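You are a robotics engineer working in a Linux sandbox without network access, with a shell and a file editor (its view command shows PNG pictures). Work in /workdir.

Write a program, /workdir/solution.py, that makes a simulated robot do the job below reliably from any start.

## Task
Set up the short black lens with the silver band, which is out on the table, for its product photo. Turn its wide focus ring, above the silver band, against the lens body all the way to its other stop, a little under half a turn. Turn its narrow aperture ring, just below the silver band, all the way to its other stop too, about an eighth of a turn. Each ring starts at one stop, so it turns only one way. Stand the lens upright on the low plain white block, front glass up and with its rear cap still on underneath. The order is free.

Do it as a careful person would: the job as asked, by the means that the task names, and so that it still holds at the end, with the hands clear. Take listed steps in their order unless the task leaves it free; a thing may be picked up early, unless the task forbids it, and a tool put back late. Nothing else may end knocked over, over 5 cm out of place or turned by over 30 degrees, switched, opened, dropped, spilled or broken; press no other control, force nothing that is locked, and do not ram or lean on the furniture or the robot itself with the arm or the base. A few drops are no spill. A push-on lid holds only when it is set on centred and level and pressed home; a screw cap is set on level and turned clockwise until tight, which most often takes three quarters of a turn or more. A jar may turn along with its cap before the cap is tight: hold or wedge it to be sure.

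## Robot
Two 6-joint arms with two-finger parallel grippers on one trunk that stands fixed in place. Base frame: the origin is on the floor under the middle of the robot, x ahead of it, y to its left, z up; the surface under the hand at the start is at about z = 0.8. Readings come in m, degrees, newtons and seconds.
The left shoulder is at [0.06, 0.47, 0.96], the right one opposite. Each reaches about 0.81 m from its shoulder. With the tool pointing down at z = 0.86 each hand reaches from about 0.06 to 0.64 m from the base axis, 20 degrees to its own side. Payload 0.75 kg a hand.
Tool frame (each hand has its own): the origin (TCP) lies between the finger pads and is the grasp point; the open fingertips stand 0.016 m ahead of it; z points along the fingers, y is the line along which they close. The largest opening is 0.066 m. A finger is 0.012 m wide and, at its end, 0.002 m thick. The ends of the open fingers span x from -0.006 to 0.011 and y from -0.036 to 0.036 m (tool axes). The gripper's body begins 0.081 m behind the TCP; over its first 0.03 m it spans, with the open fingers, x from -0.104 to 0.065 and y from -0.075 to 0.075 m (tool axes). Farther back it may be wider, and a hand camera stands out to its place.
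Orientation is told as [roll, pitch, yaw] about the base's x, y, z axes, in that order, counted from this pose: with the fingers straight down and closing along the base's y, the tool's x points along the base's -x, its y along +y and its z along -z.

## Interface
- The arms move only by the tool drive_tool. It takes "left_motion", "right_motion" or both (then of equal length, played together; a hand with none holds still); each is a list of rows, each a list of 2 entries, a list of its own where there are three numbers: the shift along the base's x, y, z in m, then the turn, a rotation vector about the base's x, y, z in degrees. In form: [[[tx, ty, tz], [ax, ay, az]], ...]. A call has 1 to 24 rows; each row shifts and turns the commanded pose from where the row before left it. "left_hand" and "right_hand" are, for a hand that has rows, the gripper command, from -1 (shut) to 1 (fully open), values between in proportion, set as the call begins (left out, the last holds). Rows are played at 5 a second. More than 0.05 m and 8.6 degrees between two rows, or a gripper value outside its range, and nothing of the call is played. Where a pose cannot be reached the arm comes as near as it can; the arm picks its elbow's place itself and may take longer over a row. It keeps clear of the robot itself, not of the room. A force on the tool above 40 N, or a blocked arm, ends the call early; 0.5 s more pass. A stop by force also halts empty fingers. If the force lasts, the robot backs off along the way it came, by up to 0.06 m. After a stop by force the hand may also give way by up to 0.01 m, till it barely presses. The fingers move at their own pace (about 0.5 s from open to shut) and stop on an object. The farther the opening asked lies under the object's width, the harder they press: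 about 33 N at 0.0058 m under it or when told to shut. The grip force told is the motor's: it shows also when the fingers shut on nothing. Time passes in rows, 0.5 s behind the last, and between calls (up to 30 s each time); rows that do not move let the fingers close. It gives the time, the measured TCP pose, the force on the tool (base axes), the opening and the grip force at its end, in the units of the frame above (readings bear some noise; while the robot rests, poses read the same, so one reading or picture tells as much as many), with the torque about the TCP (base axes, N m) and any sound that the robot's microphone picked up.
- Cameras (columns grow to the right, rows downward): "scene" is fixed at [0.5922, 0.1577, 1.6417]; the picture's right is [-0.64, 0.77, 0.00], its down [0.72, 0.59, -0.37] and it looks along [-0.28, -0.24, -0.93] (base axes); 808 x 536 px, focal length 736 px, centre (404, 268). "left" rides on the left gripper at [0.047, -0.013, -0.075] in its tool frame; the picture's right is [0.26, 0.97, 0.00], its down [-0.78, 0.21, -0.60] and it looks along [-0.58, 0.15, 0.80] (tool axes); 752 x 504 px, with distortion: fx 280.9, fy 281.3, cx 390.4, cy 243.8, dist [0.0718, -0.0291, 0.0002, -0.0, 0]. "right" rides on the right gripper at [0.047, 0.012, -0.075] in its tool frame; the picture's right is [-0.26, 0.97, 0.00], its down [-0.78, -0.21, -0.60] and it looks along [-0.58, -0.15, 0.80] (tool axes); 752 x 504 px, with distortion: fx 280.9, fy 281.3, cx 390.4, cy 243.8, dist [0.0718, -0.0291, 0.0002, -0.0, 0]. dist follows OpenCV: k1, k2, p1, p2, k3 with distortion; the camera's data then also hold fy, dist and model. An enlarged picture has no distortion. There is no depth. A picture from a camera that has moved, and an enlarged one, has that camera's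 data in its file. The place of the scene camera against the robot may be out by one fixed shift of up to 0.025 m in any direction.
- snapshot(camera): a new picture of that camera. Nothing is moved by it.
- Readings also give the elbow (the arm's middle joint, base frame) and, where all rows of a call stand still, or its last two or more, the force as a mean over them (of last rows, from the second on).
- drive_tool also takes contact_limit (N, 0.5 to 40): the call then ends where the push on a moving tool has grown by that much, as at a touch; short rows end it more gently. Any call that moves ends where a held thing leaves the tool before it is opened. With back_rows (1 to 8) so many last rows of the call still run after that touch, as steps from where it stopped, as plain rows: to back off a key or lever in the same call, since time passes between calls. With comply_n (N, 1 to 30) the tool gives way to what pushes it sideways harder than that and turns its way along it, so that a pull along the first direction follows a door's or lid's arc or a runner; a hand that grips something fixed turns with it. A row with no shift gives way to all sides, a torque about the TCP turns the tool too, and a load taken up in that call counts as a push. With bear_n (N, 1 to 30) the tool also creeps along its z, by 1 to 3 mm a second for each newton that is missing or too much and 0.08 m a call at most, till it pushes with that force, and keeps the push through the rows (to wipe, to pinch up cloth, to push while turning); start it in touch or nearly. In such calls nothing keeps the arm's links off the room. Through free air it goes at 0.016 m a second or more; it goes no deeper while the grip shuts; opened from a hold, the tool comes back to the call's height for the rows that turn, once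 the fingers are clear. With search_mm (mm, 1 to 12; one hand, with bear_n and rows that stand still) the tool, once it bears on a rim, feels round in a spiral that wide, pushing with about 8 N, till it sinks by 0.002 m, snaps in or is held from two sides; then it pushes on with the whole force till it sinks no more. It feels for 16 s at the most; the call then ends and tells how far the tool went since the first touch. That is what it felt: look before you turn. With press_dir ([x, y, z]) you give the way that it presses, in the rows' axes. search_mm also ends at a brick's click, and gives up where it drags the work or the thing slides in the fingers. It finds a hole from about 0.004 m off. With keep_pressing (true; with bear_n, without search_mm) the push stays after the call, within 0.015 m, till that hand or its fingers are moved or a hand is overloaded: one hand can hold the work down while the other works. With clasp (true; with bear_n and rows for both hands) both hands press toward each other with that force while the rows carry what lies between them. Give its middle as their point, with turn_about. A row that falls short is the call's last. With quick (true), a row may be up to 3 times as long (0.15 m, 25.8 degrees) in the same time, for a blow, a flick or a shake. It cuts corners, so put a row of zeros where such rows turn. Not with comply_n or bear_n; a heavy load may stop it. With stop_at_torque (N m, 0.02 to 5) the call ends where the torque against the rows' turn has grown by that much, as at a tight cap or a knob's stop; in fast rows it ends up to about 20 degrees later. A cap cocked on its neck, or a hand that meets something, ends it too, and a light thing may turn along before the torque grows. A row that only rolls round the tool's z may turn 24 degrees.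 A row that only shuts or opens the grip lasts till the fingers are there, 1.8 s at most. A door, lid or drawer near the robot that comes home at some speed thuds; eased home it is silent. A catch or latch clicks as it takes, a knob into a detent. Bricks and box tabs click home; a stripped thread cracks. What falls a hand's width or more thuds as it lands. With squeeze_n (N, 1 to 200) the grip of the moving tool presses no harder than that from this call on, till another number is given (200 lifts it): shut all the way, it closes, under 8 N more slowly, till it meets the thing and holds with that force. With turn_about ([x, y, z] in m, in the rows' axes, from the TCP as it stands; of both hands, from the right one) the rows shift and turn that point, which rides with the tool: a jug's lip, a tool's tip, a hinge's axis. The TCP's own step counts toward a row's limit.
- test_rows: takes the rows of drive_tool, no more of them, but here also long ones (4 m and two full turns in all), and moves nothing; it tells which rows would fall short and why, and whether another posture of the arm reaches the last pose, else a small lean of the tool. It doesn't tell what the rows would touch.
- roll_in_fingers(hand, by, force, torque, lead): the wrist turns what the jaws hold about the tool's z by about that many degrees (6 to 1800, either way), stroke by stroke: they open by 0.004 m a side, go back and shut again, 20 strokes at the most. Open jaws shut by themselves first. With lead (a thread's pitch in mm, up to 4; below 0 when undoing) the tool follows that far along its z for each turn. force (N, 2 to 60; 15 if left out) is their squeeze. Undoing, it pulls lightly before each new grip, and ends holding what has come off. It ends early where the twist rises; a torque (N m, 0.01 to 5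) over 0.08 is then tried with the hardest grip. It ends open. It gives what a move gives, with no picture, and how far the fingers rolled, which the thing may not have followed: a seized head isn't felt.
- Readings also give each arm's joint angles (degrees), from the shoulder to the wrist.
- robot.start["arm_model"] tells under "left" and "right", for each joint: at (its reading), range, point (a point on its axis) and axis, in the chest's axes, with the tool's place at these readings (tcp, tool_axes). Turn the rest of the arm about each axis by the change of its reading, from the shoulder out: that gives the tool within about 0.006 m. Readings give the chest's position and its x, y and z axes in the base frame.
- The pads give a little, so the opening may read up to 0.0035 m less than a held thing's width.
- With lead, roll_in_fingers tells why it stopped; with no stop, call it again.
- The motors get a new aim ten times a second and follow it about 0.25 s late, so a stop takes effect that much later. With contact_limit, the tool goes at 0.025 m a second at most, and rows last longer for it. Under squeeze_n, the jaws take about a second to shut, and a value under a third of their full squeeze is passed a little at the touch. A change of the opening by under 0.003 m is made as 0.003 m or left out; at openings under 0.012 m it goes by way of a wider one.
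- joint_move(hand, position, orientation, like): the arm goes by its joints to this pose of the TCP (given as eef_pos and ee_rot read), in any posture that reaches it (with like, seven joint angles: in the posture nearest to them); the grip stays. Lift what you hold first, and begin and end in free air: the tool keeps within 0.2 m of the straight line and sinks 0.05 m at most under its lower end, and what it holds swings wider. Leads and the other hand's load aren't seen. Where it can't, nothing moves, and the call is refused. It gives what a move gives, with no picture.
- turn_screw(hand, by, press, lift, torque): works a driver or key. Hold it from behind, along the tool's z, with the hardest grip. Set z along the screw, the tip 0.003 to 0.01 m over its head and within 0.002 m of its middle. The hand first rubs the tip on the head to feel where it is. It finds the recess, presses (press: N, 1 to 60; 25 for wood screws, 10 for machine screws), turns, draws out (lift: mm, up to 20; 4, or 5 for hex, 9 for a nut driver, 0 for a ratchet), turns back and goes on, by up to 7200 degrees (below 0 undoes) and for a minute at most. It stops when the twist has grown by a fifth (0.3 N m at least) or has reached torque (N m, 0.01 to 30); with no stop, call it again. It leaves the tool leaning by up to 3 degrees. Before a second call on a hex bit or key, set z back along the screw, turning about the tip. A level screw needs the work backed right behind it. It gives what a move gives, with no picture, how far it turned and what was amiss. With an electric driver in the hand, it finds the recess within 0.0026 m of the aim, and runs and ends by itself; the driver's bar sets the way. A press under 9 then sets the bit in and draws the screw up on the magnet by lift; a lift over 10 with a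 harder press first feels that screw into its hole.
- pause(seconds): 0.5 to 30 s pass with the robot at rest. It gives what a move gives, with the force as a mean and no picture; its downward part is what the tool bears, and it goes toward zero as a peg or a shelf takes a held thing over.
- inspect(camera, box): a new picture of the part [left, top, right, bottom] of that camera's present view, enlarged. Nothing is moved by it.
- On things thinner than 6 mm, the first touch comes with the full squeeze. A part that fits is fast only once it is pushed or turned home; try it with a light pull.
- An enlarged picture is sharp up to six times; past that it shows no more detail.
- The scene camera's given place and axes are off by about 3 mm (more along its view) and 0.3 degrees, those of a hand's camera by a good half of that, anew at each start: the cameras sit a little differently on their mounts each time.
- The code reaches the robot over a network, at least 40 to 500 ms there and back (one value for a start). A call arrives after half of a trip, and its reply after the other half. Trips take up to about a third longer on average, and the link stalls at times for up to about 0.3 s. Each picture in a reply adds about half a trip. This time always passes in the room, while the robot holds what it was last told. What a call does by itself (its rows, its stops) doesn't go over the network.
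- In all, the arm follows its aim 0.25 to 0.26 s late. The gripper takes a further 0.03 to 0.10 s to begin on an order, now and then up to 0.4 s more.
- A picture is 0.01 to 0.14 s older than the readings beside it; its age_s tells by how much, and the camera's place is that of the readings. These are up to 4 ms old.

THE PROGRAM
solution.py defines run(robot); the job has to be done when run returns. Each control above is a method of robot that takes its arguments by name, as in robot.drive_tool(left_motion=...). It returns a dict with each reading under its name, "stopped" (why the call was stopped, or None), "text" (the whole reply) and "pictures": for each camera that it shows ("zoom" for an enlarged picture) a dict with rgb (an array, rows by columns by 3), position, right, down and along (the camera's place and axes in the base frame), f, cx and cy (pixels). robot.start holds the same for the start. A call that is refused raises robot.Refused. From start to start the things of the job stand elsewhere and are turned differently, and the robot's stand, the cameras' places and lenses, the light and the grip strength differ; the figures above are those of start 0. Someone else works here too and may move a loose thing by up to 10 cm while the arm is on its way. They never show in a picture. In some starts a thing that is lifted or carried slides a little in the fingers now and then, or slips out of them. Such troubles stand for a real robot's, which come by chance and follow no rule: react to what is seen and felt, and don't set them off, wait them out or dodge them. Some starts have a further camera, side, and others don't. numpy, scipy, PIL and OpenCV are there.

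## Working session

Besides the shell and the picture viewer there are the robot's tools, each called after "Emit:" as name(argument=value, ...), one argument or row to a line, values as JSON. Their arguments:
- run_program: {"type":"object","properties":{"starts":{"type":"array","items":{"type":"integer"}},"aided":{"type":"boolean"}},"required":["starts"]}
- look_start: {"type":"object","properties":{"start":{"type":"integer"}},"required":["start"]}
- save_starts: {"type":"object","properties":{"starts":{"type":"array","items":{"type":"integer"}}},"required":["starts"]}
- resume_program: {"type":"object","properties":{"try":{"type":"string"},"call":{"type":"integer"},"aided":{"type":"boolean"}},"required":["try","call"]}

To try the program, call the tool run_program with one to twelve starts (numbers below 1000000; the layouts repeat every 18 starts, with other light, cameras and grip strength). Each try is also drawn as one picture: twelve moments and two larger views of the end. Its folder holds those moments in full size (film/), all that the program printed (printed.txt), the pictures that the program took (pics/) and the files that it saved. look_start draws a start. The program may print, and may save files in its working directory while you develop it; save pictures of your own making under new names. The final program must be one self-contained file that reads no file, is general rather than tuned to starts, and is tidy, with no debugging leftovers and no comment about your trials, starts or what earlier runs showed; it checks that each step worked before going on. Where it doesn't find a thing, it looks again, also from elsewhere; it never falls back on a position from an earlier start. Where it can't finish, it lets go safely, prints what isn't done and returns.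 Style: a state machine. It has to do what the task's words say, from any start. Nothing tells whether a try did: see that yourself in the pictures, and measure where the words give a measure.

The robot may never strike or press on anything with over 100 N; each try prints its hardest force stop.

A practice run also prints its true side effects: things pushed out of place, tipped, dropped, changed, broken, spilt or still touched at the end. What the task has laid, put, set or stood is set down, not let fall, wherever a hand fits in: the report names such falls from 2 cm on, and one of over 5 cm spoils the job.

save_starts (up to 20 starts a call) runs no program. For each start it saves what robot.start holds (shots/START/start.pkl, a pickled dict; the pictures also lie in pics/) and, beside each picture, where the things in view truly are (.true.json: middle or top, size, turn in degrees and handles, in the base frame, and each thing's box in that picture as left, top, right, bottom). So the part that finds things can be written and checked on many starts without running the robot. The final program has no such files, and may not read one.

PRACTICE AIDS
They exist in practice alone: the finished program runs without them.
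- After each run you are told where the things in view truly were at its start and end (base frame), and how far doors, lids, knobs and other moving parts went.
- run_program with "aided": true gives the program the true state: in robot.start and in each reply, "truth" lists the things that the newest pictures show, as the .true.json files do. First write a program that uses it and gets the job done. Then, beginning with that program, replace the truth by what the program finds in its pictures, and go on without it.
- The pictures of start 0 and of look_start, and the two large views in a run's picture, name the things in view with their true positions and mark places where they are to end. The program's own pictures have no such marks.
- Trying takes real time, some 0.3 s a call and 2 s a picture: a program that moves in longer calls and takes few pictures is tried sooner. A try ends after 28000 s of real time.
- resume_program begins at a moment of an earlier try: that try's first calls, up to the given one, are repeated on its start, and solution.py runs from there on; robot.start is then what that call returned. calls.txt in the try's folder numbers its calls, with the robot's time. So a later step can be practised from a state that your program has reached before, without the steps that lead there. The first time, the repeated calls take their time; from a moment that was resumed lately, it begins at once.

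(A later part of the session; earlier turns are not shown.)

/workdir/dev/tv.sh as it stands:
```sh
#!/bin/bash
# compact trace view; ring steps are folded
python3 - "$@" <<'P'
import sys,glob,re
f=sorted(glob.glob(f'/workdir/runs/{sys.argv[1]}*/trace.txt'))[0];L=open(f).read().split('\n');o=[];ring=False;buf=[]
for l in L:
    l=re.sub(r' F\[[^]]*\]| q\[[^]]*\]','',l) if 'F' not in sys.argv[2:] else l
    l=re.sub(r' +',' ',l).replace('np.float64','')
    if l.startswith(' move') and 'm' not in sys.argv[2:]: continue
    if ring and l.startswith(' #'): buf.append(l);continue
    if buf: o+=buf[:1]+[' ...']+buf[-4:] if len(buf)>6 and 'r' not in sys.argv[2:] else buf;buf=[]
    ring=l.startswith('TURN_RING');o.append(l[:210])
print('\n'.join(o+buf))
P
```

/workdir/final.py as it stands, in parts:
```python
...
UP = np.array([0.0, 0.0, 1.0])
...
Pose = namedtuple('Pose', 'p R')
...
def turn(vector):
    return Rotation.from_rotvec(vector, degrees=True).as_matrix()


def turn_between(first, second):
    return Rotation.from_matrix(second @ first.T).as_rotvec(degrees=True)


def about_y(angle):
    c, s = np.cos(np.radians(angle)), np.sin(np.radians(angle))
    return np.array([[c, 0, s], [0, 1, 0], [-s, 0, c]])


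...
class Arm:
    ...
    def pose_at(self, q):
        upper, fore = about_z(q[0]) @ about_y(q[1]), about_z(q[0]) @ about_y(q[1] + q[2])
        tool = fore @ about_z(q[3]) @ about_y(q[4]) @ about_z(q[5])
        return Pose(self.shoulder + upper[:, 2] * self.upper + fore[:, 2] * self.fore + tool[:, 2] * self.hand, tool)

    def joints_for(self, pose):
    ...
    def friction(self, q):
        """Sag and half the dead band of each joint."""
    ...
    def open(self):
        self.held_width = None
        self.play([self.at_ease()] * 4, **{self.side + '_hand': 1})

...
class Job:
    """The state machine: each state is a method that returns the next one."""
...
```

Emit:
run_program(
  starts=[0,2,3,4,7,10],
  aided=true,
)

```text
start 0: the program ran to its end; ended at 540 s after 255 calls; force stops 4, the hardest at 40 N; side effects: none; picture: runs/012_start0/film.png
truly, at the start (base frame, m): focus ring middle [0.49, 0.09, 0.857], turned to 0.0 degrees (shut 0.0, open 150.0); fixed telephoto aperture ring middle [0.49, 0.09, 0.818], turned to 0.0 degrees (shut 0.0, open 45.0); rear lens cap middle [0.49, 0.09, 0.806], turned -90.0 degrees; low display block middle [0.509, -0.076, 0.82], turned -120.0 degrees; fixed telephoto lens middle [0.49, 0.09, 0.848], turned -90.0 degrees; zip pull middle [0.662, 0.32, 0.86], turned -169.0 degrees
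truly, at the end (base frame, m): focus ring middle [0.464, 0.111, 0.857], turned to 150.0 degrees (shut 0.0, open 150.0); fixed telephoto aperture ring middle [0.464, 0.111, 0.818], turned to 45.0 degrees (shut 0.0, open 45.0); low display block middle [0.509, -0.076, 0.82], turned -120.0 degrees; fixed telephoto lens middle [0.464, 0.111, 0.848], turned 154.0 degrees; fifty-five millimetre lens cap middle [0.65, -0.42, 0.802], turned -90.0 degrees; zip pull middle [0.662, 0.32, 0.86], turned -169.0 degrees
truly, parts that move: focus ring turns from 0 (shut) to 150 (open) degrees: 0 at the start, 0 to 150 on the way, 150 at the end; fixed telephoto aperture ring turns from 0 (shut) to 45 (open) degrees: 0 at the start, 0 to 45 on the way, 45 at the end
carry: stopped in row 10 (right hand): the force on the tool passed its limit at 40 N (the readings are from after the stop); the commanded pose is now the measured one
carry: stopped in row 8 (right hand): the force on the tool passed its limit at 40 N (the readings are from after the stop); the commanded pose is now the measured one
carry: stopped in row 9 (right hand): the force on the tool passed its limit at 40 N (the readings are from after the stop); the commanded pose is now the measured one
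carry: stopped in row 9 (right hand): the force on the tool passed its limit at 40 N (the readings are from after the stop); the commanded pose is now the measured one
Not done: the lens is not standing on the block

start 2: the program ran to its end; ended at 486 s after 272 calls; force stops 2, the hardest at 40 N; side effects: none; picture: runs/012_start2/film.png
truly, at the start (base frame, m): focus ring middle [0.44, 0.09, 0.857], turned to 0.0 degrees (shut 0.0, open 150.0); fixed telephoto aperture ring middle [0.44, 0.09, 0.818], turned to 0.0 degrees (shut 0.0, open 45.0); rear lens cap middle [0.44, 0.09, 0.806], turned -90.0 degrees; low display block middle [0.452, -0.107, 0.82], turned 59.0 degrees; fixed telephoto lens middle [0.44, 0.09, 0.848], turned -90.0 degrees; zip pull middle [0.612, 0.32, 0.86], turned -169.0 degrees; zip pull middle [0.69, 0.26, 0.849], turned -91.0 degrees; zip pull middle [0.741, 0.294, 1.031], turned -84.0 degrees
truly, at the end (base frame, m): focus ring middle [0.435, 0.127, 0.857], turned to 150.0 degrees (shut 0.0, open 150.0); fixed telephoto aperture ring middle [0.435, 0.127, 0.818], turned to 45.0 degrees (shut 0.0, open 45.0); rear lens cap middle [0.435, 0.127, 0.806], turned 171.0 degrees; low display block middle [0.452, -0.107, 0.82], turned 59.0 degrees; fixed telephoto lens middle [0.435, 0.127, 0.848], turned 171.0 degrees; fifty-five millimetre lens cap middle [0.6, -0.42, 0.802], turned -90.0 degrees; memory card middle [0.736, -0.273, 0.801], turned -100.0 degrees
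truly, parts that move: focus ring turns from 0 (shut) to 150 (open) degrees: 0 at the start, 0 to 150 on the way, 150 at the end; fixed telephoto aperture ring turns from 0 (shut) to 45 (open) degrees: 0 at the start, 0 to 45 on the way, 45 at the end
carry: stopped in row 8 (right hand): the force on the tool passed its limit at 40 N (the readings are from after the stop); the commanded pose is now the measured one
carry: the lens is not between the fingers
carry: stopped in row 8 (right hand): the force on the tool passed its limit at 40 N (the readings are from after the stop); the commanded pose is now the measured one
carry: the right hand does not come to the lens
Not done: the lens is not standing on the block

start 3: the program ran to its end; ended at 393 s after 210 calls; force stops 1, the hardest at 40 N; side effects: none; picture: runs/012_start3/film.png
truly, at the start (base frame, m): focus ring middle [0.44, 0.09, 0.857], turned to 0.0 degrees (shut 0.0, open 150.0); fixed telephoto aperture ring middle [0.44, 0.09, 0.818], turned to 0.0 degrees (shut 0.0, open 45.0); rear lens cap middle [0.44, 0.09, 0.806], turned -90.0 degrees; low display block middle [0.47, -0.073, 0.82], turned -96.0 degrees; fixed telephoto lens middle [0.44, 0.09, 0.848], turned -90.0 degrees; zip pull middle [0.612, 0.32, 0.86], turned -169.0 degrees
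truly, at the end (base frame, m): focus ring middle [0.468, -0.066, 0.897], turned to 150.0 degrees (shut 0.0, open 150.0); fixed telephoto aperture ring middle [0.468, -0.066, 0.858], turned to 45.0 degrees (shut 0.0, open 45.0); rear lens cap middle [0.468, -0.066, 0.846], turned -78.0 degrees; low display block middle [0.47, -0.073, 0.82], turned -96.0 degrees; fixed telephoto lens middle [0.468, -0.066, 0.888], turned -78.0 degrees; fifty-five millimetre lens cap middle [0.6, -0.42, 0.802], turned -90.0 degrees; zip pull middle [0.612, 0.32, 0.86], turned -169.0 degrees; memory card middle [0.736, -0.273, 0.801], turned -100.0 degrees; camera battery middle [0.756, -0.176, 0.806], turned -82.0 degrees
truly, parts that move: focus ring turns from 0 (shut) to 150 (open) degrees: 0 at the start, 0 to 150 on the way, 150 at the end; fixed telephoto aperture ring turns from 0 (shut) to 45 (open) degrees: 0 at the start, 0 to 45 on the way, 45 at the end
carry: stopped in row 5 (right hand): the force on the tool passed its limit at 40 N (the readings are from after the stop); the commanded pose is now the measured one
Done.

start 4: the program ran to its end; ended at 470 s after 244 calls; force stops 3, the hardest at 40 N; side effects: none; picture: runs/012_start4/film.png
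truly, at the start (base frame, m): focus ring middle [0.54, 0.14, 0.857], turned to 0.0 degrees (shut 0.0, open 150.0); fixed telephoto aperture ring middle [0.54, 0.14, 0.818], turned to 0.0 degrees (shut 0.0, open 45.0); rear lens cap middle [0.54, 0.14, 0.806], turned -90.0 degrees; low display block middle [0.552, 0.02, 0.82], turned 176.0 degrees; fixed telephoto lens middle [0.54, 0.14, 0.848], turned -90.0 degrees
truly, at the end (base frame, m): focus ring middle [0.477, 0.12, 0.857], turned to 150.0 degrees (shut 0.0, open 150.0); fixed telephoto aperture ring middle [0.477, 0.12, 0.818], turned to 45.0 degrees (shut 0.0, open 45.0); rear lens cap middle [0.477, 0.12, 0.806], turned 146.0 degrees; low display block middle [0.552, 0.02, 0.82], turned 176.0 degrees; fixed telephoto lens middle [0.477, 0.12, 0.848], turned 146.0 degrees; fifty-five millimetre lens cap middle [0.7, -0.37, 0.802], turned -90.0 degrees
truly, parts that move: focus ring turns from 0 (shut) to 150 (open) degrees: 0 at the start, 0 to 150 on the way, 150 at the end; fixed telephoto aperture ring turns from 0 (shut) to 45 (open) degrees: 0 at the start, 0 to 45 on the way, 45 at the end
carry: stopped in row 9 (right hand): the force on the tool passed its limit at 40 N (the readings are from after the stop); the commanded pose is now the measured one
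carry: the right hand does not come to the lens
carry: stopped in row 10 (right hand): the force on the tool passed its limit at 40 N (the readings are from after the stop); the commanded pose is now the measured one
carry: stopped in row 9 (right hand): the force on the tool passed its limit at 40 N (the readings are from after the stop); the commanded pose is now the measured one
Not done: the lens is not standing on the block

start 7: the program ran to its end; ended at 428 s after 247 calls; force stops 3, the hardest at 40 N; side effects: none; picture: runs/012_start7/film.png
truly, at the start (base frame, m): focus ring middle [0.54, 0.04, 0.857], turned to 0.0 degrees (shut 0.0, open 150.0); fixed telephoto aperture ring middle [0.54, 0.04, 0.818], turned to 0.0 degrees (shut 0.0, open 45.0); rear lens cap middle [0.54, 0.04, 0.806], turned -90.0 degrees; low display block middle [0.573, -0.118, 0.82], turned 5.0 degrees; fixed telephoto lens middle [0.54, 0.04, 0.848], turned -90.0 degrees; zip pull middle [0.712, 0.27, 0.86], turned -169.0 degrees
truly, at the end (base frame, m): focus ring middle [0.469, 0.125, 0.857], turned to 150.0 degrees (shut 0.0, open 150.0); fixed telephoto aperture ring middle [0.469, 0.125, 0.818], turned to 45.0 degrees (shut 0.0, open 45.0); low display block middle [0.573, -0.118, 0.82], turned 5.0 degrees; fixed telephoto lens middle [0.469, 0.125, 0.848], turned 160.0 degrees
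truly, parts that move: focus ring turns from 0 (shut) to 150 (open) degrees: 0 at the start, 0 to 150 on the way, 150 at the end; fixed telephoto aperture ring turns from 0 (shut) to 45 (open) degrees: 0 at the start, 0 to 45 on the way, 45 at the end; card door turns from 0 (shut) to 120 (open) degrees: -0 at the start, -0 to -0 on the way, -0 at the end
fetch: stopped in row 3 (left hand): the force on the tool passed its limit at 40 N (the readings are from after the stop); the commanded pose is now the measured one
carry: stopped in row 10 (right hand): the force on the tool passed its limit at 40 N (the readings are from after the stop); the commanded pose is now the measured one
carry: the lens is not between the fingers
carry: stopped in row 9 (right hand): the force on the tool passed its limit at 40 N (the readings are from after the stop); the commanded pose is now the measured one
Not done: the lens is not standing on the block

start 10: the program ran to its end; ended at 493 s after 232 calls; force stops 4, the hardest at 40 N; side effects: none; picture: runs/012_start10/film.png
truly, at the start (base frame, m): focus ring middle [0.44, 0.14, 0.857], turned to 0.0 degrees (shut 0.0, open 150.0); fixed telephoto aperture ring middle [0.44, 0.14, 0.818], turned to 0.0 degrees (shut 0.0, open 45.0); rear lens cap middle [0.44, 0.14, 0.806], turned -90.0 degrees; low display block middle [0.471, 0.009, 0.82], turned -137.0 degrees; fixed telephoto lens middle [0.44, 0.14, 0.848], turned -90.0 degrees; zip pull middle [0.612, 0.37, 0.86], turned -169.0 degrees; zip pull middle [0.741, 0.343, 1.031], turned -84.0 degrees; zip pull middle [0.69, 0.31, 0.849], turned -91.0 degrees
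truly, at the end (base frame, m): focus ring middle [0.467, 0.137, 0.857], turned to 150.0 degrees (shut 0.0, open 150.0); fixed telephoto aperture ring middle [0.467, 0.137, 0.818], turned to 45.0 degrees (shut 0.0, open 45.0); rear lens cap middle [0.467, 0.137, 0.806], turned 148.0 degrees; low display block middle [0.471, 0.009, 0.82], turned -137.0 degrees; fixed telephoto lens middle [0.467, 0.137, 0.848], turned 148.0 degrees; fifty-five millimetre lens cap middle [0.6, -0.37, 0.802], turned -90.0 degrees; zip pull middle [0.612, 0.37, 0.86], turned -169.0 degrees; memory card middle [0.736, -0.223, 0.801], turned -100.0 degrees
truly, parts that move: focus ring turns from 0 (shut) to 150 (open) degrees: 0 at the start, 0 to 150 on the way, 150 at the end; fixed telephoto aperture ring turns from 0 (shut) to 45 (open) degrees: 0 at the start, 0 to 45 on the way, 45 at the end
carry: stopped in row 9 (right hand): the force on the tool passed its limit at 40 N (the readings are from after the stop); the commanded pose is now the measured one
carry: stopped in row 8 (right hand): the force on the tool passed its limit at 40 N (the readings are from after the stop); the commanded pose is now the measured one
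carry: stopped in row 10 (right hand): the force on the tool passed its limit at 40 N (the readings are from after the stop); the commanded pose is now the measured one
carry: stopped in row 10 (right hand): the force on the tool passed its limit at 40 N (the readings are from after the stop); the commanded pose is now the measured one
Not done: the lens is not standing on the block
```

```bash
cd /workdir; for s in 0 2; do dev/tv.sh 012_start$s F m| awk '/^CARRY/{f=1} f' | sed -E 's/the force on.*one//; s/ Tz.* w / w /; s/ y[-0-9.]+ t/ t/' | cut -c1-170 | head -14; done; dev/tv.sh 012_start7 F | grep -B6 'passed its' | head -8 | cut -c1-170
```

```text
CARRY
TAKE right 41.193 32
 #149 288s drive r n18 p[385.1 59.9 894. ] F[ 0.6 -1.1 -3. ] w 66.0 66.0 q[ 64.7 34.4 90.9 88.5 -19.8 -75.4] cap[0.47, 0.127, 0.806] t0 foc 150.0 ap 45.0
 move r miss[ 0.7 -0.3 -1.6] rot[-0.3 0.3 -0.1] bias[-0. 0.1 -0.1 0.2 0. -0.2]
 track_lens v25 foot[470. 135.8 802.4] tilt[-0.7 0.2] share 0.79 cap[0.47, 0.127, 0.806] t0 foc 150.0 ap 45.0
 #151 293s drive r n14 p[433.4 103.1 898.8] F[-1.8 -5.6 -1.3] w 66.0 66.0 q[ 62.1 44.3 71.3 112.6 -19.7 -102.9] cap[0.47, 0.127, 0.806] t0 foc 150.0 ap 45.0
 move r miss[ 0.6 -1.4 0.8] rot[ 0. 0.1 -0.1] bias[-0.1 -0. 0. 0.2 0. -0.2]
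 track_lens v26 foot[468.1 132.4 802.3] tilt[-2.5 -0.6] share 0.76 cap[0.47, 0.127, 0.806] t0 foc 150.0 ap 45.0
 #153 297s drive r n9 p[427.6 100.1 898.7] F[ 0.2 0.3 -0.5] w 66.0 66.0 q[ 62.8 43.3 74.4 101.4 -19.7 -92. ] cap[0.47, 0.127, 0.806] t0 foc 150.0 ap 45.0
 move r miss[-0.5 0.2 1.1] rot[-0. 0. -0.1] bias[-0. -0.1 -0. 0.3 -0. -0.3]
 track_lens v27 foot[468.7 133.3 803.2] tilt[-3. -1.] share 0.71 cap[0.47, 0.127, 0.806] t0 foc 150.0 ap 45.0
 #155 302s drive r n17 p[460.1 125. 893.5] F[-0.5 -2.8 -2.2] w 66.0 66.0 q[ 61.1 51.6 59.6 117.7 -20.6 -110.2] cap[0.47, 0.127, 0.806] t0 foc 150.0 ap 45.0
 #156 305s drive r n9 p[458.4 126.7 895.5] F[ 5.2 9.6 -2.6] w 66.0 66.0 q[ 61.2 51.4 59.8 116.3 -20.2 -108.8] cap[0.47, 0.127, 0.806] t0 foc 150.0 ap 45.0
 move r miss[0.5 0.2 1.3] rot[ 0.2 -0.2 -0.1] bias[-0.1 -0. -0.2 0.4 -0.1 -0.4]
CARRY
TAKE right 41.174 32
 #142 225s drive r n17 p[369.5 37.1 893.5] F[ 0.6 2.8 -2.8] w 65.9 65.9 q[ 65.3 30.3 98.7 78.2 -20.8 -63.8] cap[0.444, 0.115, 0.806] t0 foc 150.0 ap 45.0
 move r miss[-0. -0.1 -2.1] rot[ 0. 0.1 -0.2] bias[ 0. 0.1 -0. -0. -0.1 0.1]
 track_lens v23 foot[432.9 141.7 791.6] tilt[-1.6 3.7] share 0.78 cap[0.444, 0.115, 0.806] t0 foc 150.0 ap 45.0
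 #144 228s drive r n10 p[357.3 81.6 887.8] F[-3.3 -6.4 -2.3] w 65.9 65.9 q[ 69.6 37. 86.6 98.3 -25.9 -85.6] cap[0.444, 0.115, 0.806] t0 foc 150.0 ap 45.0
 move r miss[ 0.7 -1.6 0.6] rot[-0.1 0.1 -0.2] bias[-0. 0. 0.1 0.1 -0.1 -0. ]
 track_lens v24 foot[437.7 143.1 800.8] tilt[-1.8 1.6] share 0.84 cap[0.444, 0.115, 0.806] t0 foc 150.0 ap 45.0
 #146 232s drive r n13 p[399. 114.4 896.8] F[-2.3 -5.9 -2.7] w 65.9 65.9 q[ 66.4 43.9 72.5 109.6 -24. -99.2] cap[0.444, 0.115, 0.806] t0 foc 150.0 ap 45.0
 move r miss[0.3 0.2 0.5] rot[-0. 0.1 -0.1] bias[-0. 0. -0. 0.2 -0.1 -0.1]
 track_lens v25 foot[442.4 137.9 804.3] tilt[-4.2 0.9] share 0.74 cap[0.444, 0.115, 0.806] t0 foc 150.0 ap 45.0
 #148 235s drive r n9 p[400.2 109. 903.3] F[2.5 3.9 0. ] w 65.9 65.9 q[ 66.4 42.5 75.6 98.7 -23.9 -89.4] cap[0.444, 0.115, 0.806] t0 foc 150.0 ap 45.0
 #149 237s drive r n9 p[399.3 107.9 896.2] F[ 2.2 4.1 -1.3] w 65.9 65.9 q[ 66.4 42.9 75.9 98.5 -23.6 -89.1] cap[0.444, 0.115, 0.806] t0 foc 150.0 ap 45.0
 move r miss[-0.3 0.1 -3.1] rot[-0.1 0.2 0.1] bias[-0. 0.1 -0.2 0.2 -0.1 -0.1]
TRANSFER left [0.46, 0.13, 0.8] 0.8 0.632
BRING left 0.013
 #14 28s drive l n10 p[536.3 41.8 906.9] F[-4.6 4.8 -8.8] Tz 0.04 -0.06 w 59.2 66.0 q[41.9 41.6 61.4 0. 45.5 1.1] cap[0.539, 0.043, 0.813] y-90.0 t1 foc 0.0 ap 0.0
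 #15 31s drive l n9 p[537.6 40.1 913.8] F[ 8.6 -7.3 -4.1] Tz 0.02 0.00 w 59.2 66.0 q[42. 41.4 60.6 -0.1 45.9 1.3] cap[0.541, 0.04, 0.82] y-90.0 t0 foc 0.0 ap 0.0
 track_lens v7 foot[542.4 36. 818.4] tilt[-1.9 1.6] share 0.90 cap[0.541, 0.04, 0.82] y-90.0 t0 foc 0.0 ap 0.0
BRING left 0.013 [0.46, 0.13, 0.8] 0.632
 #17 32s drive l n19 p[524.8 53.4 900.2] F[-19.3 18.2 -5.3] Tz 0.02 0.00 w 59.2 66.0 q[41.9 39. 67. -0.1 43.7 1.2] stopped in row 3 (left hand): the force on the tool pas
--
```

View /workdir/runs/012_start0/film.png

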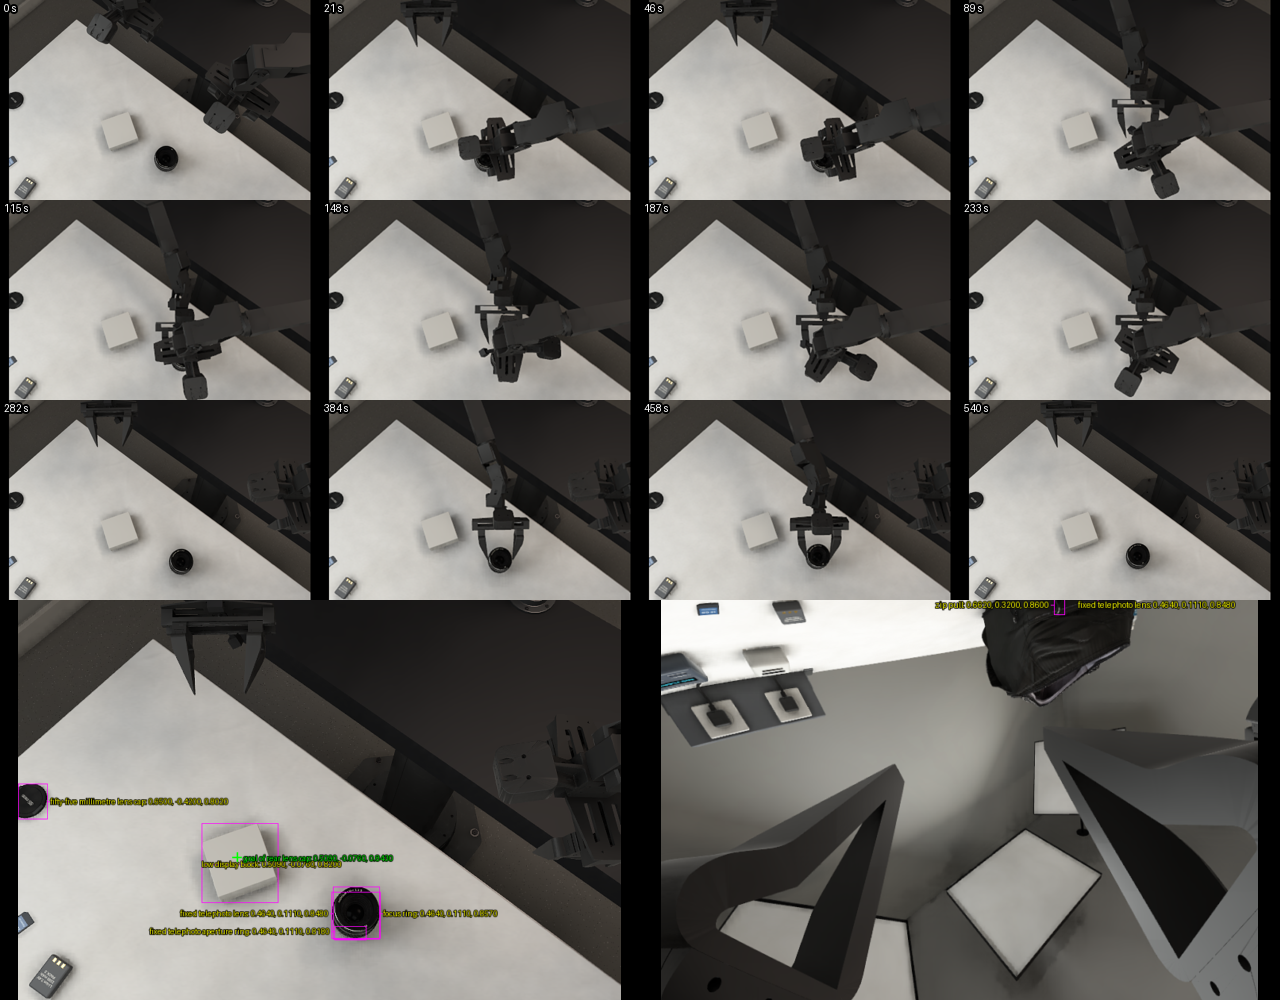

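```bash
cd /workdir; for s in 0 10 3; do dev/tv.sh 012_start$s F | grep -B3 'passed its' | sed -E 's/the force on.*//; s/ Tz.* w / w /; s/ y[-0-9.]+ t/ t/; s/ foc.*//' | cut -c1-170 | head -9; done; python3 - <<'E'
import pickle,numpy as np
np.set_printoptions(precision=1,suppress=True,linewidth=200)
L=pickle.load(open('/workdir/runs/012_start0/log.pkl','rb'))
for i,(n,k,r) in enumerate(L):
    if r.get('stopped'):
        print(i,r['text'][:400]);print(np.array(k['right_motion']).reshape(-1,6)*[1e3,1e3,1e3,1,1,1]);break
E
```

```text
 #163 319s drive r n6 p[460.6 125.7 890.8] F[-4.6 -9.8 -0.7] w 66.0 59.4 q[ 60.5 52.4 56. 135.1 -23.1 -126.3] -1 cap[0.471, 0.127, 0.806] t0
TRANSFER right [0.51, -0.071, 0.841] 0.84 -14.499
BRING right 0.053
 #164 322s drive r n15 p[460.2 123.8 901.8] F[2.7 3.8 0. ] w 66.0 59.4 q[ 60.5 52.3 52. 144.6 -29.1 -136.6] stopped in row 10 (right hand): 
--
 #192 389s drive r n6 p[456.5 119. 892.4] F[ 2.9 3.5 -0.2] w 66.0 59.4 q[ 61.1 50.1 62.7 114.4 -20. -106.8] -1 cap[0.468, 0.122, 0.806] t0
TRANSFER right [0.509, -0.07, 0.842] 0.84 -14.366
BRING right 0.053
 #193 392s drive r n15 p[455.9 115.4 894. ] F[2.1 4.4 0.3] w 66.0 59.4 q[ 61.1 49.9 60.4 127.7 -23.6 -120.8] stopped in row 8 (right hand): 
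 #155 306s drive r n6 p[466.3 133.9 888.9] F[ 1.3 1.6 -0.1] w 65.9 59.4 q[ 60.6 53.8 58.6 103.8 -17.1 -94.7] -1 cap[0.465, 0.149, 0.806] t0
TRANSFER right [0.477, -0.0, 0.839] 0.84 -7.578
BRING right 0.053
 #156 308s drive r n15 p[466.1 130.6 890.5] F[ 2.2 6.3 -0.7] w 65.9 59.4 q[ 60.6 53.5 56.6 120.9 -20.1 -112.3] stopped in row 9 (right hand): 
--
 #174 352s drive r n6 p[469.5 132.2 890.9] F[-4.2 -7. 0.6] w 65.9 59.4 q[ 60.3 53.7 58.7 102.6 -17.1 -93.7] -1 cap[0.467, 0.146, 0.806] t0
TRANSFER right [0.478, -0.0, 0.839] 0.84 -7.347
BRING right 0.053
 #175 354s drive r n15 p[468.8 129.3 892.5] F[3.6 7.2 0.6] w 65.9 59.4 q[ 60.3 53.3 56.7 120.2 -19.8 -111.6] stopped in row 8 (right hand): 
 #166 302s drive r n15 p[451.1 110.7 948.5] F[ 5.3 10.6 -3.6] w 66.0 59.2 q[ 61.8 43.7 64. 121.6 -24.3 -113.7] cap[0.466, 0.111, 0.859] t1
 track_lens v29 foot[459.6 115.6 854.6] tilt[0.4 1.2] share 0.59 cap[0.466, 0.111, 0.859] t1
BRING right 0.013 [0.468, -0.069, 0.842] -11.589
 #168 305s drive r n24 p[452.1 78.7 911. ] F[ -6.6 -12.7 -0.8] w 66.0 59.2 q[ 60.4 41.9 73.2 113.4 -22.5 -103.7] stopped in row 5 (right hand): 
164 time: 321.6
left_eef_pos: [0.2881, 0.2173, 1.0619]
left_ee_rot: [0.1, -13.6, -48.0]
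left_force: [-0.1, -0.8, 2.1]
left_ft_torque: [0.19, 0.09, 0.0]
left_width: 0.066
left_grasp_force: 0.1
left_joint angles: [48.0, -12.4, 0.0, 104.3, -0.1, 74.6, -0.1]
left_elbow: [0.056, 0.475, 1.2661]
right_eef_pos: [0.4602, 0.1238, 0.9018]
right_ee_rot: [-1.6, -53.1, 41.8]
right_force: [2.7, 3.8, 0.0]
right_ft_to
[[  2.1   1.2  36.5   2.1  -1.2  -0.3]
 [ -0.3  -0.5   7.6  -0.    0.    0. ]
 [ -0.3  -0.5   7.6  -0.    0.    0. ]
 [ -0.3  -0.5   7.6  -0.    0.    0. ]
 [ -0.3  -0.5   7.6  -0.    0.    0. ]
 [ -0.3  -0.5   7.6  -0.    0.    0. ]
 [ -0.3  -0.5   7.6  -0.    0.    0. ]
 [ -2.3   1.4   5.1   0.3  -0.2   0.2]
 [  0.    0.    0.    0.    0.    0. ]
 [  3.8  -2.3 -40.6  -2.6   1.5  -0.2]
 [  0.    0.    0.    0.    0.    0. ]
 [ -3.    2.   32.5   2.1  -1.2   0.2]
 [  0.    0.    0.    0.    0.    0. ]
 [  1.4  -0.7 -14.2  -0.9   0.5  -0.1]
 [  0.    0.    0.    0.    0.    0. ]]
```

```bash
cd /workdir; cat > dev/x2.py <<'E'
import numpy as np
np.set_printoptions(precision=1,suppress=True,linewidth=200)
Z=[[0,0,0],[0,0,0]]
def run(robot):
    def go(tag,d,n):
        r=robot.drive_tool(right_motion=[[(np.array(d)/1000/n).tolist(),[0,0,0]]]*n)
        print(tag,d,n,np.array(r['right_eef_pos'])*1e3,np.array(r['right_force']),'|F| %.0f'%np.linalg.norm(r['right_force']),np.array(r['right_ft_torque']),np.delete(r['right_joint angles'],2),(r['stopped'] or '')[:18])
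    for i in range(5): go('up',[0,0,15],5)
    for i in range(3): go('in',[-6,-9,0],5)
    for i in range(3): go('out',[6,9,0],5)
    for i in range(4): go('down',[0,0,-12],5)
    go('upfast',[0,0,64],8)
    go('infast',[-30,-45,0],5)
    go('outfast',[30,45,0],5)
E
cp dev/x2.py solution.py
```

```text
(no output)
```

Emit:
resume_program(
  try="012_start0",
  call=163,
  aided=true,
)

```text
start 0: the program ran to its end; ended at 354 s after 18 calls; force stops 2, the hardest at 40 N; side effects: prime lens is still touched; picture: runs/013_start0/film.png
truly, at the start (base frame, m): focus ring middle [0.49, 0.09, 0.857], turned to 0.0 degrees (shut 0.0, open 150.0); fixed telephoto aperture ring middle [0.49, 0.09, 0.818], turned to 0.0 degrees (shut 0.0, open 45.0); rear lens cap middle [0.49, 0.09, 0.806], turned -90.0 degrees; low display block middle [0.509, -0.076, 0.82], turned -120.0 degrees; fixed telephoto lens middle [0.49, 0.09, 0.848], turned -90.0 degrees; zip pull middle [0.662, 0.32, 0.86], turned -169.0 degrees
truly, at the end (base frame, m): focus ring middle [0.482, 0.15, 0.858], turned to 150.0 degrees (shut 0.0, open 150.0); fixed telephoto aperture ring middle [0.482, 0.149, 0.819], turned to 45.0 degrees (shut 0.0, open 45.0); rear lens cap middle [0.482, 0.149, 0.807], turned 155.0 degrees; low display block middle [0.509, -0.076, 0.82], turned -120.0 degrees; fixed telephoto lens middle [0.482, 0.15, 0.849], turned 155.0 degrees; zip pull middle [0.662, 0.32, 0.86], turned -169.0 degrees; zip pull middle [0.74, 0.26, 0.849], turned -91.0 degrees; zip pull middle [0.791, 0.293, 1.031], turned -84.0 degrees
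truly, parts that move: focus ring turns from 0 (shut) to 150 (open) degrees: 0 at the start, 0 to 150 on the way, 150 at the end; fixed telephoto aperture ring turns from 0 (shut) to 45 (open) degrees: 0 at the start, 0 to 45 on the way, 45 at the end
up [0, 0, 15] 5 [459.6 124.5 891.2] [-5.3 -9.3 -5.1] |F| 12 [ 0.2 -0.1  0.2] [  60.6   52.4   55.1  138.3  -24.9 -129.8] 
up [0, 0, 15] 5 [459.3 124.  894.5] [ -1.8  -4.1 -10.8] |F| 12 [ 0.2 -0.2  0.2] [  60.6   52.4   53.9  141.3  -26.6 -133. ] 
up [0, 0, 15] 5 [459.6 125.2 901.6] [  0.7   0.6 -12.4] |F| 12 [ 0.2 -0.1  0.2] [  60.6   52.3   52.3  144.1  -28.4 -136.2] 
up [0, 0, 15] 5 [460.2 126.3 911.1] [  5.7   9.8 -14. ] |F| 18 [ 0.  -0.1  0. ] [  60.6   52.2   50.4  146.6  -30.5 -139. ] 
up [0, 0, 15] 5 [459.  126.  913.4] [ 10.4  20.  -18. ] |F| 29 [ 0.2 -0.2  0.2] [  60.6   52.1   49.6  148.7  -31.7 -141.4] 
in [-6, -9, 0] 5 [457.9 123.1 907.7] [-11.2 -20.5  -2.6] |F| 24 [ 0.2 -0.1  0.2] [  60.6   52.1   50.5  148.4  -31.8 -141. ] stopped in row 3 (
in [-6, -9, 0] 5 [453.  115.2 892.4] [14.2 26.  -5.3] |F| 30 [-0.1  0.1 -0.2] [  60.6   51.    55.   146.   -29.9 -138.1] 
in [-6, -9, 0] 5 [447.3 106.2 892. ] [12.7 24.  -7.7] |F| 28 [-0.1  0.1 -0.2] [  60.7   48.4   60.1  143.2  -27.9 -134.8] 
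out [6, 9, 0] 5 [451.9 114.9 911.1] [-12.2 -22.9  -3.2] |F| 26 [ 0.2 -0.2  0.2] [  60.7   49.    56.1  145.6  -29.5 -137.8] 
out [6, 9, 0] 5 [456.4 123.6 911.2] [-13.4 -24.5  -3.2] |F| 28 [ 0.1 -0.2  0.2] [  60.7   51.6   50.9  148.2  -31.6 -140.6] 
out [6, 9, 0] 5 [462.1 133.6 910.8] [-14.7 -27.1  -2.4] |F| 31 [ 0.2 -0.2  0.1] [  60.7   55.1   44.1  150.8  -34.4 -143.9] 
down [0, 0, -12] 5 [463.1 134.7 904. ] [1.7 3.4 1.4] |F| 4 [-0.3  0.2 -0.2] [  60.7   55.9   44.2  149.9  -33.5 -142.7] 
down [0, 0, -12] 5 [463.4 134.6 891.4] [3.5 6.8 1.6] |F| 8 [-0.4  0.3 -0.2] [  60.7   56.7   45.   148.5  -32.  -141.1] 
down [0, 0, -12] 5 [464.8 136.4 890.5] [ 7.4 15.5  6.5] |F| 18 [-0.2  0.3 -0.2] [  60.6   56.7   45.9  146.5  -30.  -139.1] 
down [0, 0, -12] 5 [466.2 137.5 890.4] [1.2 4.1 9.9] |F| 11 [-0.2  0.2 -0.2] [  60.6   56.8   46.1  145.1  -29.  -137.6] 
upfast [0, 0, 64] 8 [463.3 131.9 901.8] [-4.3 -8.1 -9.9] |F| 13 [ 0.2 -0.2  0.2] [  60.5   56.6   42.   152.5  -36.7 -146. ] 
infast [-30, -45, 0] 5 [459.3 123.5 892. ] [-13.2 -25.2  -2.5] |F| 29 [ 0.2 -0.2  0.2] [  60.6   54.6   47.3  150.5  -34.6 -143.3] stopped in row 3 (
outfast [30, 45, 0] 5 [473.5 149.3 891.8] [ -7.4 -15.6  -0.3] |F| 17 [ 0.1 -0.2  0. ] [  60.5   70.1   16.8  158.1  -48.1 -153.4]
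```

```bash
cd /workdir; cat > dev/g1.py <<'E'
exec(open('final.py').read())
import pickle,sys,re,glob
np.set_printoptions(precision=2,suppress=True,linewidth=220)
class R: pass
def arms(s):
    r=R();r.start=pickle.load(open(f'shots/{s%18}/start.pkl','rb'));j=Job(r);j.right.bend_sign=-1;return j
def tau(arm,q,F,T):
    out=[];p0=arm.pose_at(q)
    for i in range(6):
        p1=arm.pose_at(q+np.eye(6)[i]*.01);d=np.radians(.01)
        out.append((p1.p-p0.p)@F/d+np.radians(turn_between(p0.R,p1.R))@T/d)
    return np.array(out)
def walk(run):
    s=int(run.split('start')[1]);j=arms(s);L=pickle.load(open(f'runs/{run}/log.pkl','rb'));cmd={}
    for i,(n,k,r) in enumerate(L):
        if n=='snapshot': continue
        j.left.readings.update(r)
        for a in(j.left,j.right):
            h=a.side
            if n=='start': cmd[h]=a.pose;continue
            if k.get('hand')==h: cmd[h]=Pose(np.array(k['position']),Rotation.from_euler('xyz',k['orientation'],degrees=True).as_matrix()@about_y(180))
            elif h+'_motion' in k:
                for t,w in k[h+'_motion']: cmd[h]=Pose(cmd[h].p+t,turn(w)@cmd[h].R)
                if r['stopped']: cmd[h]=a.pose
            else: continue
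            q=a.joints_for(a.pose)
            yield i,a,k,r,q,a.joints_for(cmd[h]),tau(a,q,np.array(r[h+'_force']),np.array(r[h+'_ft_torque'])),cmd[h]
if __name__=='__main__':
    for i,a,k,r,q,qc,t,c in walk('012_start0'):
        if 149<=i<=163 and a.side=='right': print(i,q[:3],'lag',(q-qc)[:3],'model',a.friction(q)[0][:3],a.friction(q)[1][:3],'tau',t[:3])
        if i==163: cc=c;break
    P=[[459.6,124.5,891.2],[459.3,124.,894.5],[459.6,125.2,901.6],[460.2,126.3,911.1],[459.,126.,913.4]]
    Q=[[52.4,55.1],[52.4,53.9],[52.3,52.3],[52.2,50.4],[52.1,49.6]];FF=[[-5.3,-9.3,-5.1],[-1.8,-4.1,-10.8],[.7,.6,-12.4],[5.7,9.8,-14.],[10.4,20.,-18.]]
    for n in range(5):
        qc=a.joints_for(Pose(cc.p+UP*.015*(n+1),cc.R));qq=q.copy();qq[1]+=Q[n][0]-52.4;qq[2]+=Q[n][1]-56
        print(qq[:3],'lag',(qq-qc)[:3],tau(a,qq,np.array(FF[n]),np.zeros(3))[:3])
    print()
    for run in('012_start0','012_start3'):
      for i,a,k,r,q,qc,t,c in walk(run):
        if len(k.get(a.side+'_motion',[]))==2 and a.width<.06 and a.side+'_hand' not in k: print(run,i,a.side,q[:3],'lag',(q-qc)[:3],'model',a.friction(q)[0][:3],a.friction(q)[1][:3],'tau',t[:3])
E
python3 dev/g1.py
```

```text
149 [64.71 45.57 79.67] lag [-0.09  1.57  0.27] model [0.  1.4 0.5] [0.2  1.2  0.47] tau [-0.47  1.88  1.38]
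151 [62.11 55.54 60.07] lag [-0.13  1.53  0.65] model [0.   1.66 0.5 ] [0.2  1.32 0.47] tau [-0.78  1.12  1.79]
153 [62.75 54.54 63.18] lag [0.01 1.49 0.43] model [0.   1.63 0.5 ] [0.2  1.31 0.47] tau [0.11 0.31 0.12]
155 [61.06 62.78 48.41] lag [-0.2   1.82  0.18] model [0.   1.79 0.5 ] [0.2  1.39 0.47] tau [-0.62  1.65  1.43]
156 [61.23 62.61 48.72] lag [-0.09  1.73  0.33] model [0.   1.79 0.5 ] [0.2  1.38 0.47] tau [ 0.79  1.07 -1.17]
158 [60.32 63.94 44.88] lag [-0.04  1.74  0.62] model [0.   1.81 0.5 ] [0.2  1.4  0.47] tau [-0.1   0.62 -0.16]
160 [60.48 63.58 44.99] lag [-0.08  1.63  0.93] model [0.   1.81 0.5 ] [0.2  1.4  0.47] tau [-0.74  1.32  2.17]
162 [60.48 63.64 44.79] lag [-0.08  1.69  0.73] model [0.   1.81 0.5 ] [0.2  1.4  0.47] tau [-0.51  0.02  0.07]
163 [60.47 63.62 44.76] lag [-0.09  1.68  0.71] model [0.   1.81 0.5 ] [0.2  1.4  0.47] tau [-0.98  0.99  2.26]
[60.47 63.62 43.86] lag [-0.09  2.73  0.74] [-0.57  4.33  4.39]
[60.47 63.62 42.66] lag [-0.09  3.66  0.7 ] [-0.57  8.04  5.69]
[60.47 63.52 41.06] lag [-0.09  4.36  0.5 ] [-0.18  9.    5.48]
[60.47 63.42 39.16] lag [-0.09  4.92  0.26] [ 0.53 10.02  4.64]
[60.47 63.32 38.36] lag [-0.09  5.31  1.42] [ 1.83 12.91  4.9 ]

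012_start0 17 left [-40.81  35.46  77.59] lag [-0.12  0.69  0.25] model [0.   1.27 0.5 ] [0.2  1.18 0.47] tau [ 0.07 -1.45 -1.41]
012_start0 18 left [-40.79  35.65  77.87] lag [-0.1   0.57  0.2 ] model [0.   1.27 0.5 ] [0.2  1.17 0.47] tau [-0.2  -0.9  -0.98]
012_start0 19 left [-40.84  36.05  78.13] lag [-0.15  0.66  0.15] model [0.   1.27 0.5 ] [0.2  1.18 0.47] tau [-0.21 -0.99 -1.36]
012_start0 20 left [-40.83  36.09  78.44] lag [-0.14  0.37  0.16] model [0.   1.27 0.5 ] [0.2  1.17 0.47] tau [-0.22 -3.53 -3.87]
012_start0 21 left [-40.8   36.07  78.61] lag [-0.11  0.03  0.03] model [0.   1.27 0.5 ] [0.2  1.17 0.47] tau [ 0.01 -5.14 -4.03]
012_start0 66 left [-40.55  49.17  46.99] lag [-0.04  2.23  0.55] model [0.   1.53 0.5 ] [0.2  1.34 0.47] tau [-0.51 -1.44 -6.09]
012_start0 134 left [-40.29  49.24  49.61] lag [-0.02  2.17  0.58] model [0.   1.52 0.5 ] [0.2  1.34 0.47] tau [-0.37  0.32 -2.01]
012_start0 141 left [-40.17  49.79  51.79] lag [0.   1.24 0.3 ] model [0.   1.52 0.5 ] [0.2  1.33 0.47] tau [ 0.03 -0.49 -2.39]
012_start0 142 left [-40.13  49.78  52.04] lag [0.04 0.75 0.13] model [0.   1.52 0.5 ] [0.2  1.33 0.47] tau [-0.58 -3.2  -3.45]
012_start0 143 left [-40.13  49.75  52.15] lag [ 0.04  0.52 -0.17] model [0.   1.52 0.5 ] [0.2  1.33 0.47] tau [-0.03 -4.13 -3.39]
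012_start0 165 right [60.56 63.6  40.52] lag [-0.06  0.91  0.17] model [0.   1.83 0.5 ] [0.2  1.41 0.47] tau [-1.52  4.44  5.42]
012_start0 166 right [60.56 63.55 40.53] lag [-0.06  0.56 -0.08] model [0.   1.83 0.5 ] [0.2  1.41 0.47] tau [-0.48  2.26  2.02]
012_start0 167 right [60.57 63.63 40.45] lag [-0.05  0.34 -0.35] model [0.   1.83 0.5 ] [0.2  1.41 0.47] tau [-0.06  0.9   2.15]
012_start0 194 right [61.05 61.16 49.24] lag [0.   0.88 0.42] model [0.   1.77 0.5 ] [0.2  1.38 0.47] tau [-0.69  2.6   1.49]
012_start0 195 right [61.   61.13 49.62] lag [-0.04  0.5   0.49] model [0.   1.77 0.5 ] [0.2  1.38 0.47] tau [0.44 2.23 1.93]
012_start0 196 right [61.03 61.09 49.65] lag [-0.01  0.1   0.42] model [0.   1.77 0.5 ] [0.2  1.38 0.47] tau [-0.57  0.7   0.95]
012_start0 222 right [60.28 61.35 45.6 ] lag [-0.    0.99  0.2 ] model [0.   1.79 0.5 ] [0.2  1.39 0.47] tau [-0.15  1.8   1.08]
012_start0 223 right [60.27 61.33 46.02] lag [-0.01  0.66  0.35] model [0.   1.79 0.5 ] [0.2  1.39 0.47] tau [0.48 2.42 0.75]
012_start0 224 right [60.26 61.35 46.21] lag [-0.02  0.34  0.37] model [0.   1.79 0.5 ] [0.2  1.39 0.47] tau [ 0.18  1.05 -0.74]
012_start0 247 right [60.45 60.41 48.88] lag [0.07 0.83 0.35] model [0.   1.77 0.5 ] [0.2  1.38 0.47] tau [-1.62  3.2   4.01]
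012_start0 248 right [60.38 60.42 48.78] lag [-0.    0.49 -0.04] model [0.   1.77 0.5 ] [0.2  1.38 0.47] tau [-1.18  2.95  3.79]
012_start0 249 right [60.42 60.34 48.96] lag [0.04 0.07 0.  ] model [0.   1.77 0.5 ] [0.2  1.38 0.47] tau [-0.22 -0.12  0.29]
012_start3 51 left [-42.12  49.43  46.12] lag [0.07 1.98 0.8 ] model [0.   1.53 0.5 ] [0.2  1.34 0.47] tau [0.45 3.56 2.37]
012_start3 116 left [-42.2   50.13  48.71] lag [0.02 2.2  0.79] model [0.   1.53 0.5 ] [0.2  1.34 0.47] tau [0.1  5.3  5.54]
012_start3 136 left [-41.73  50.2   48.65] lag [0.1  2.3  0.69] model [0.   1.53 0.5 ] [0.2  1.34 0.47] tau [ 0.97  1.75 -0.46]
012_start3 143 left [-41.77  50.48  49.89] lag [0.11 1.35 0.61] model [0.   1.53 0.5 ] [0.2  1.34 0.47] tau [ 0.28 -0.57 -2.72]
012_start3 144 left [-41.76  50.46  50.32] lag [0.12 0.76 0.59] model [0.   1.53 0.5 ] [0.2  1.34 0.47] tau [ 0.02 -1.8  -2.17]
012_start3 145 left [-41.79  50.59  50.43] lag [0.09 0.7  0.25] model [0.   1.53 0.5 ] [0.2  1.34 0.47] tau [ 0.01 -1.65 -1.26]
012_start3 146 left [-41.77  50.52  50.7 ] lag [0.11 0.44 0.1 ] model [0.   1.53 0.5 ] [0.2  1.34 0.47] tau [ 0.45 -7.32 -7.89]
012_start3 147 left [-41.79  50.49  50.82] lag [ 0.09  0.2  -0.18] model [0.   1.53 0.5 ] [0.2  1.34 0.47] tau [-0.2  -6.86 -6.56]
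012_start3 169 right [60.44 53.18 60.9 ] lag [-0.02  0.82 -0.77] model [0.   1.64 0.5 ] [0.2  1.32 0.47] tau [-1.99  3.39  5.  ]
012_start3 170 right [60.64 53.21 60.82] lag [ 0.18  0.49 -1.15] model [0.   1.64 0.5 ] [0.2  1.32 0.47] tau [-0.73  0.45  1.59]
012_start3 171 right [60.62 53.14 60.99] lag [ 0.16  0.04 -1.11] model [0.   1.64 0.5 ] [0.2  1.31 0.47] tau [0.44 0.52 0.03]
012_start3 201 right [53.67 32.35 94.78] lag [0.03 0.58 0.45] model [0.   1.14 0.5 ] [0.2  1.07 0.47] tau [ 0.13 -0.86 -1.41]
012_start3 202 right [53.63 33.03 94.77] lag [-0.    0.8   0.16] model [0.   1.15 0.5 ] [0.2  1.07 0.47] tau [-0.2  -1.48 -0.96]
012_start3 203 right [53.66 33.23 94.85] lag [0.02 0.53 0.06] model [0.   1.15 0.5 ] [0.2  1.07 0.47] tau [ 0.05 -1.84 -1.87]
012_start3 204 right [53.64 33.47 94.81] lag [ 0.    0.29 -0.14] model [0.   1.15 0.5 ] [0.2  1.07 0.47] tau [ 0.23 -3.35 -2.36]
```

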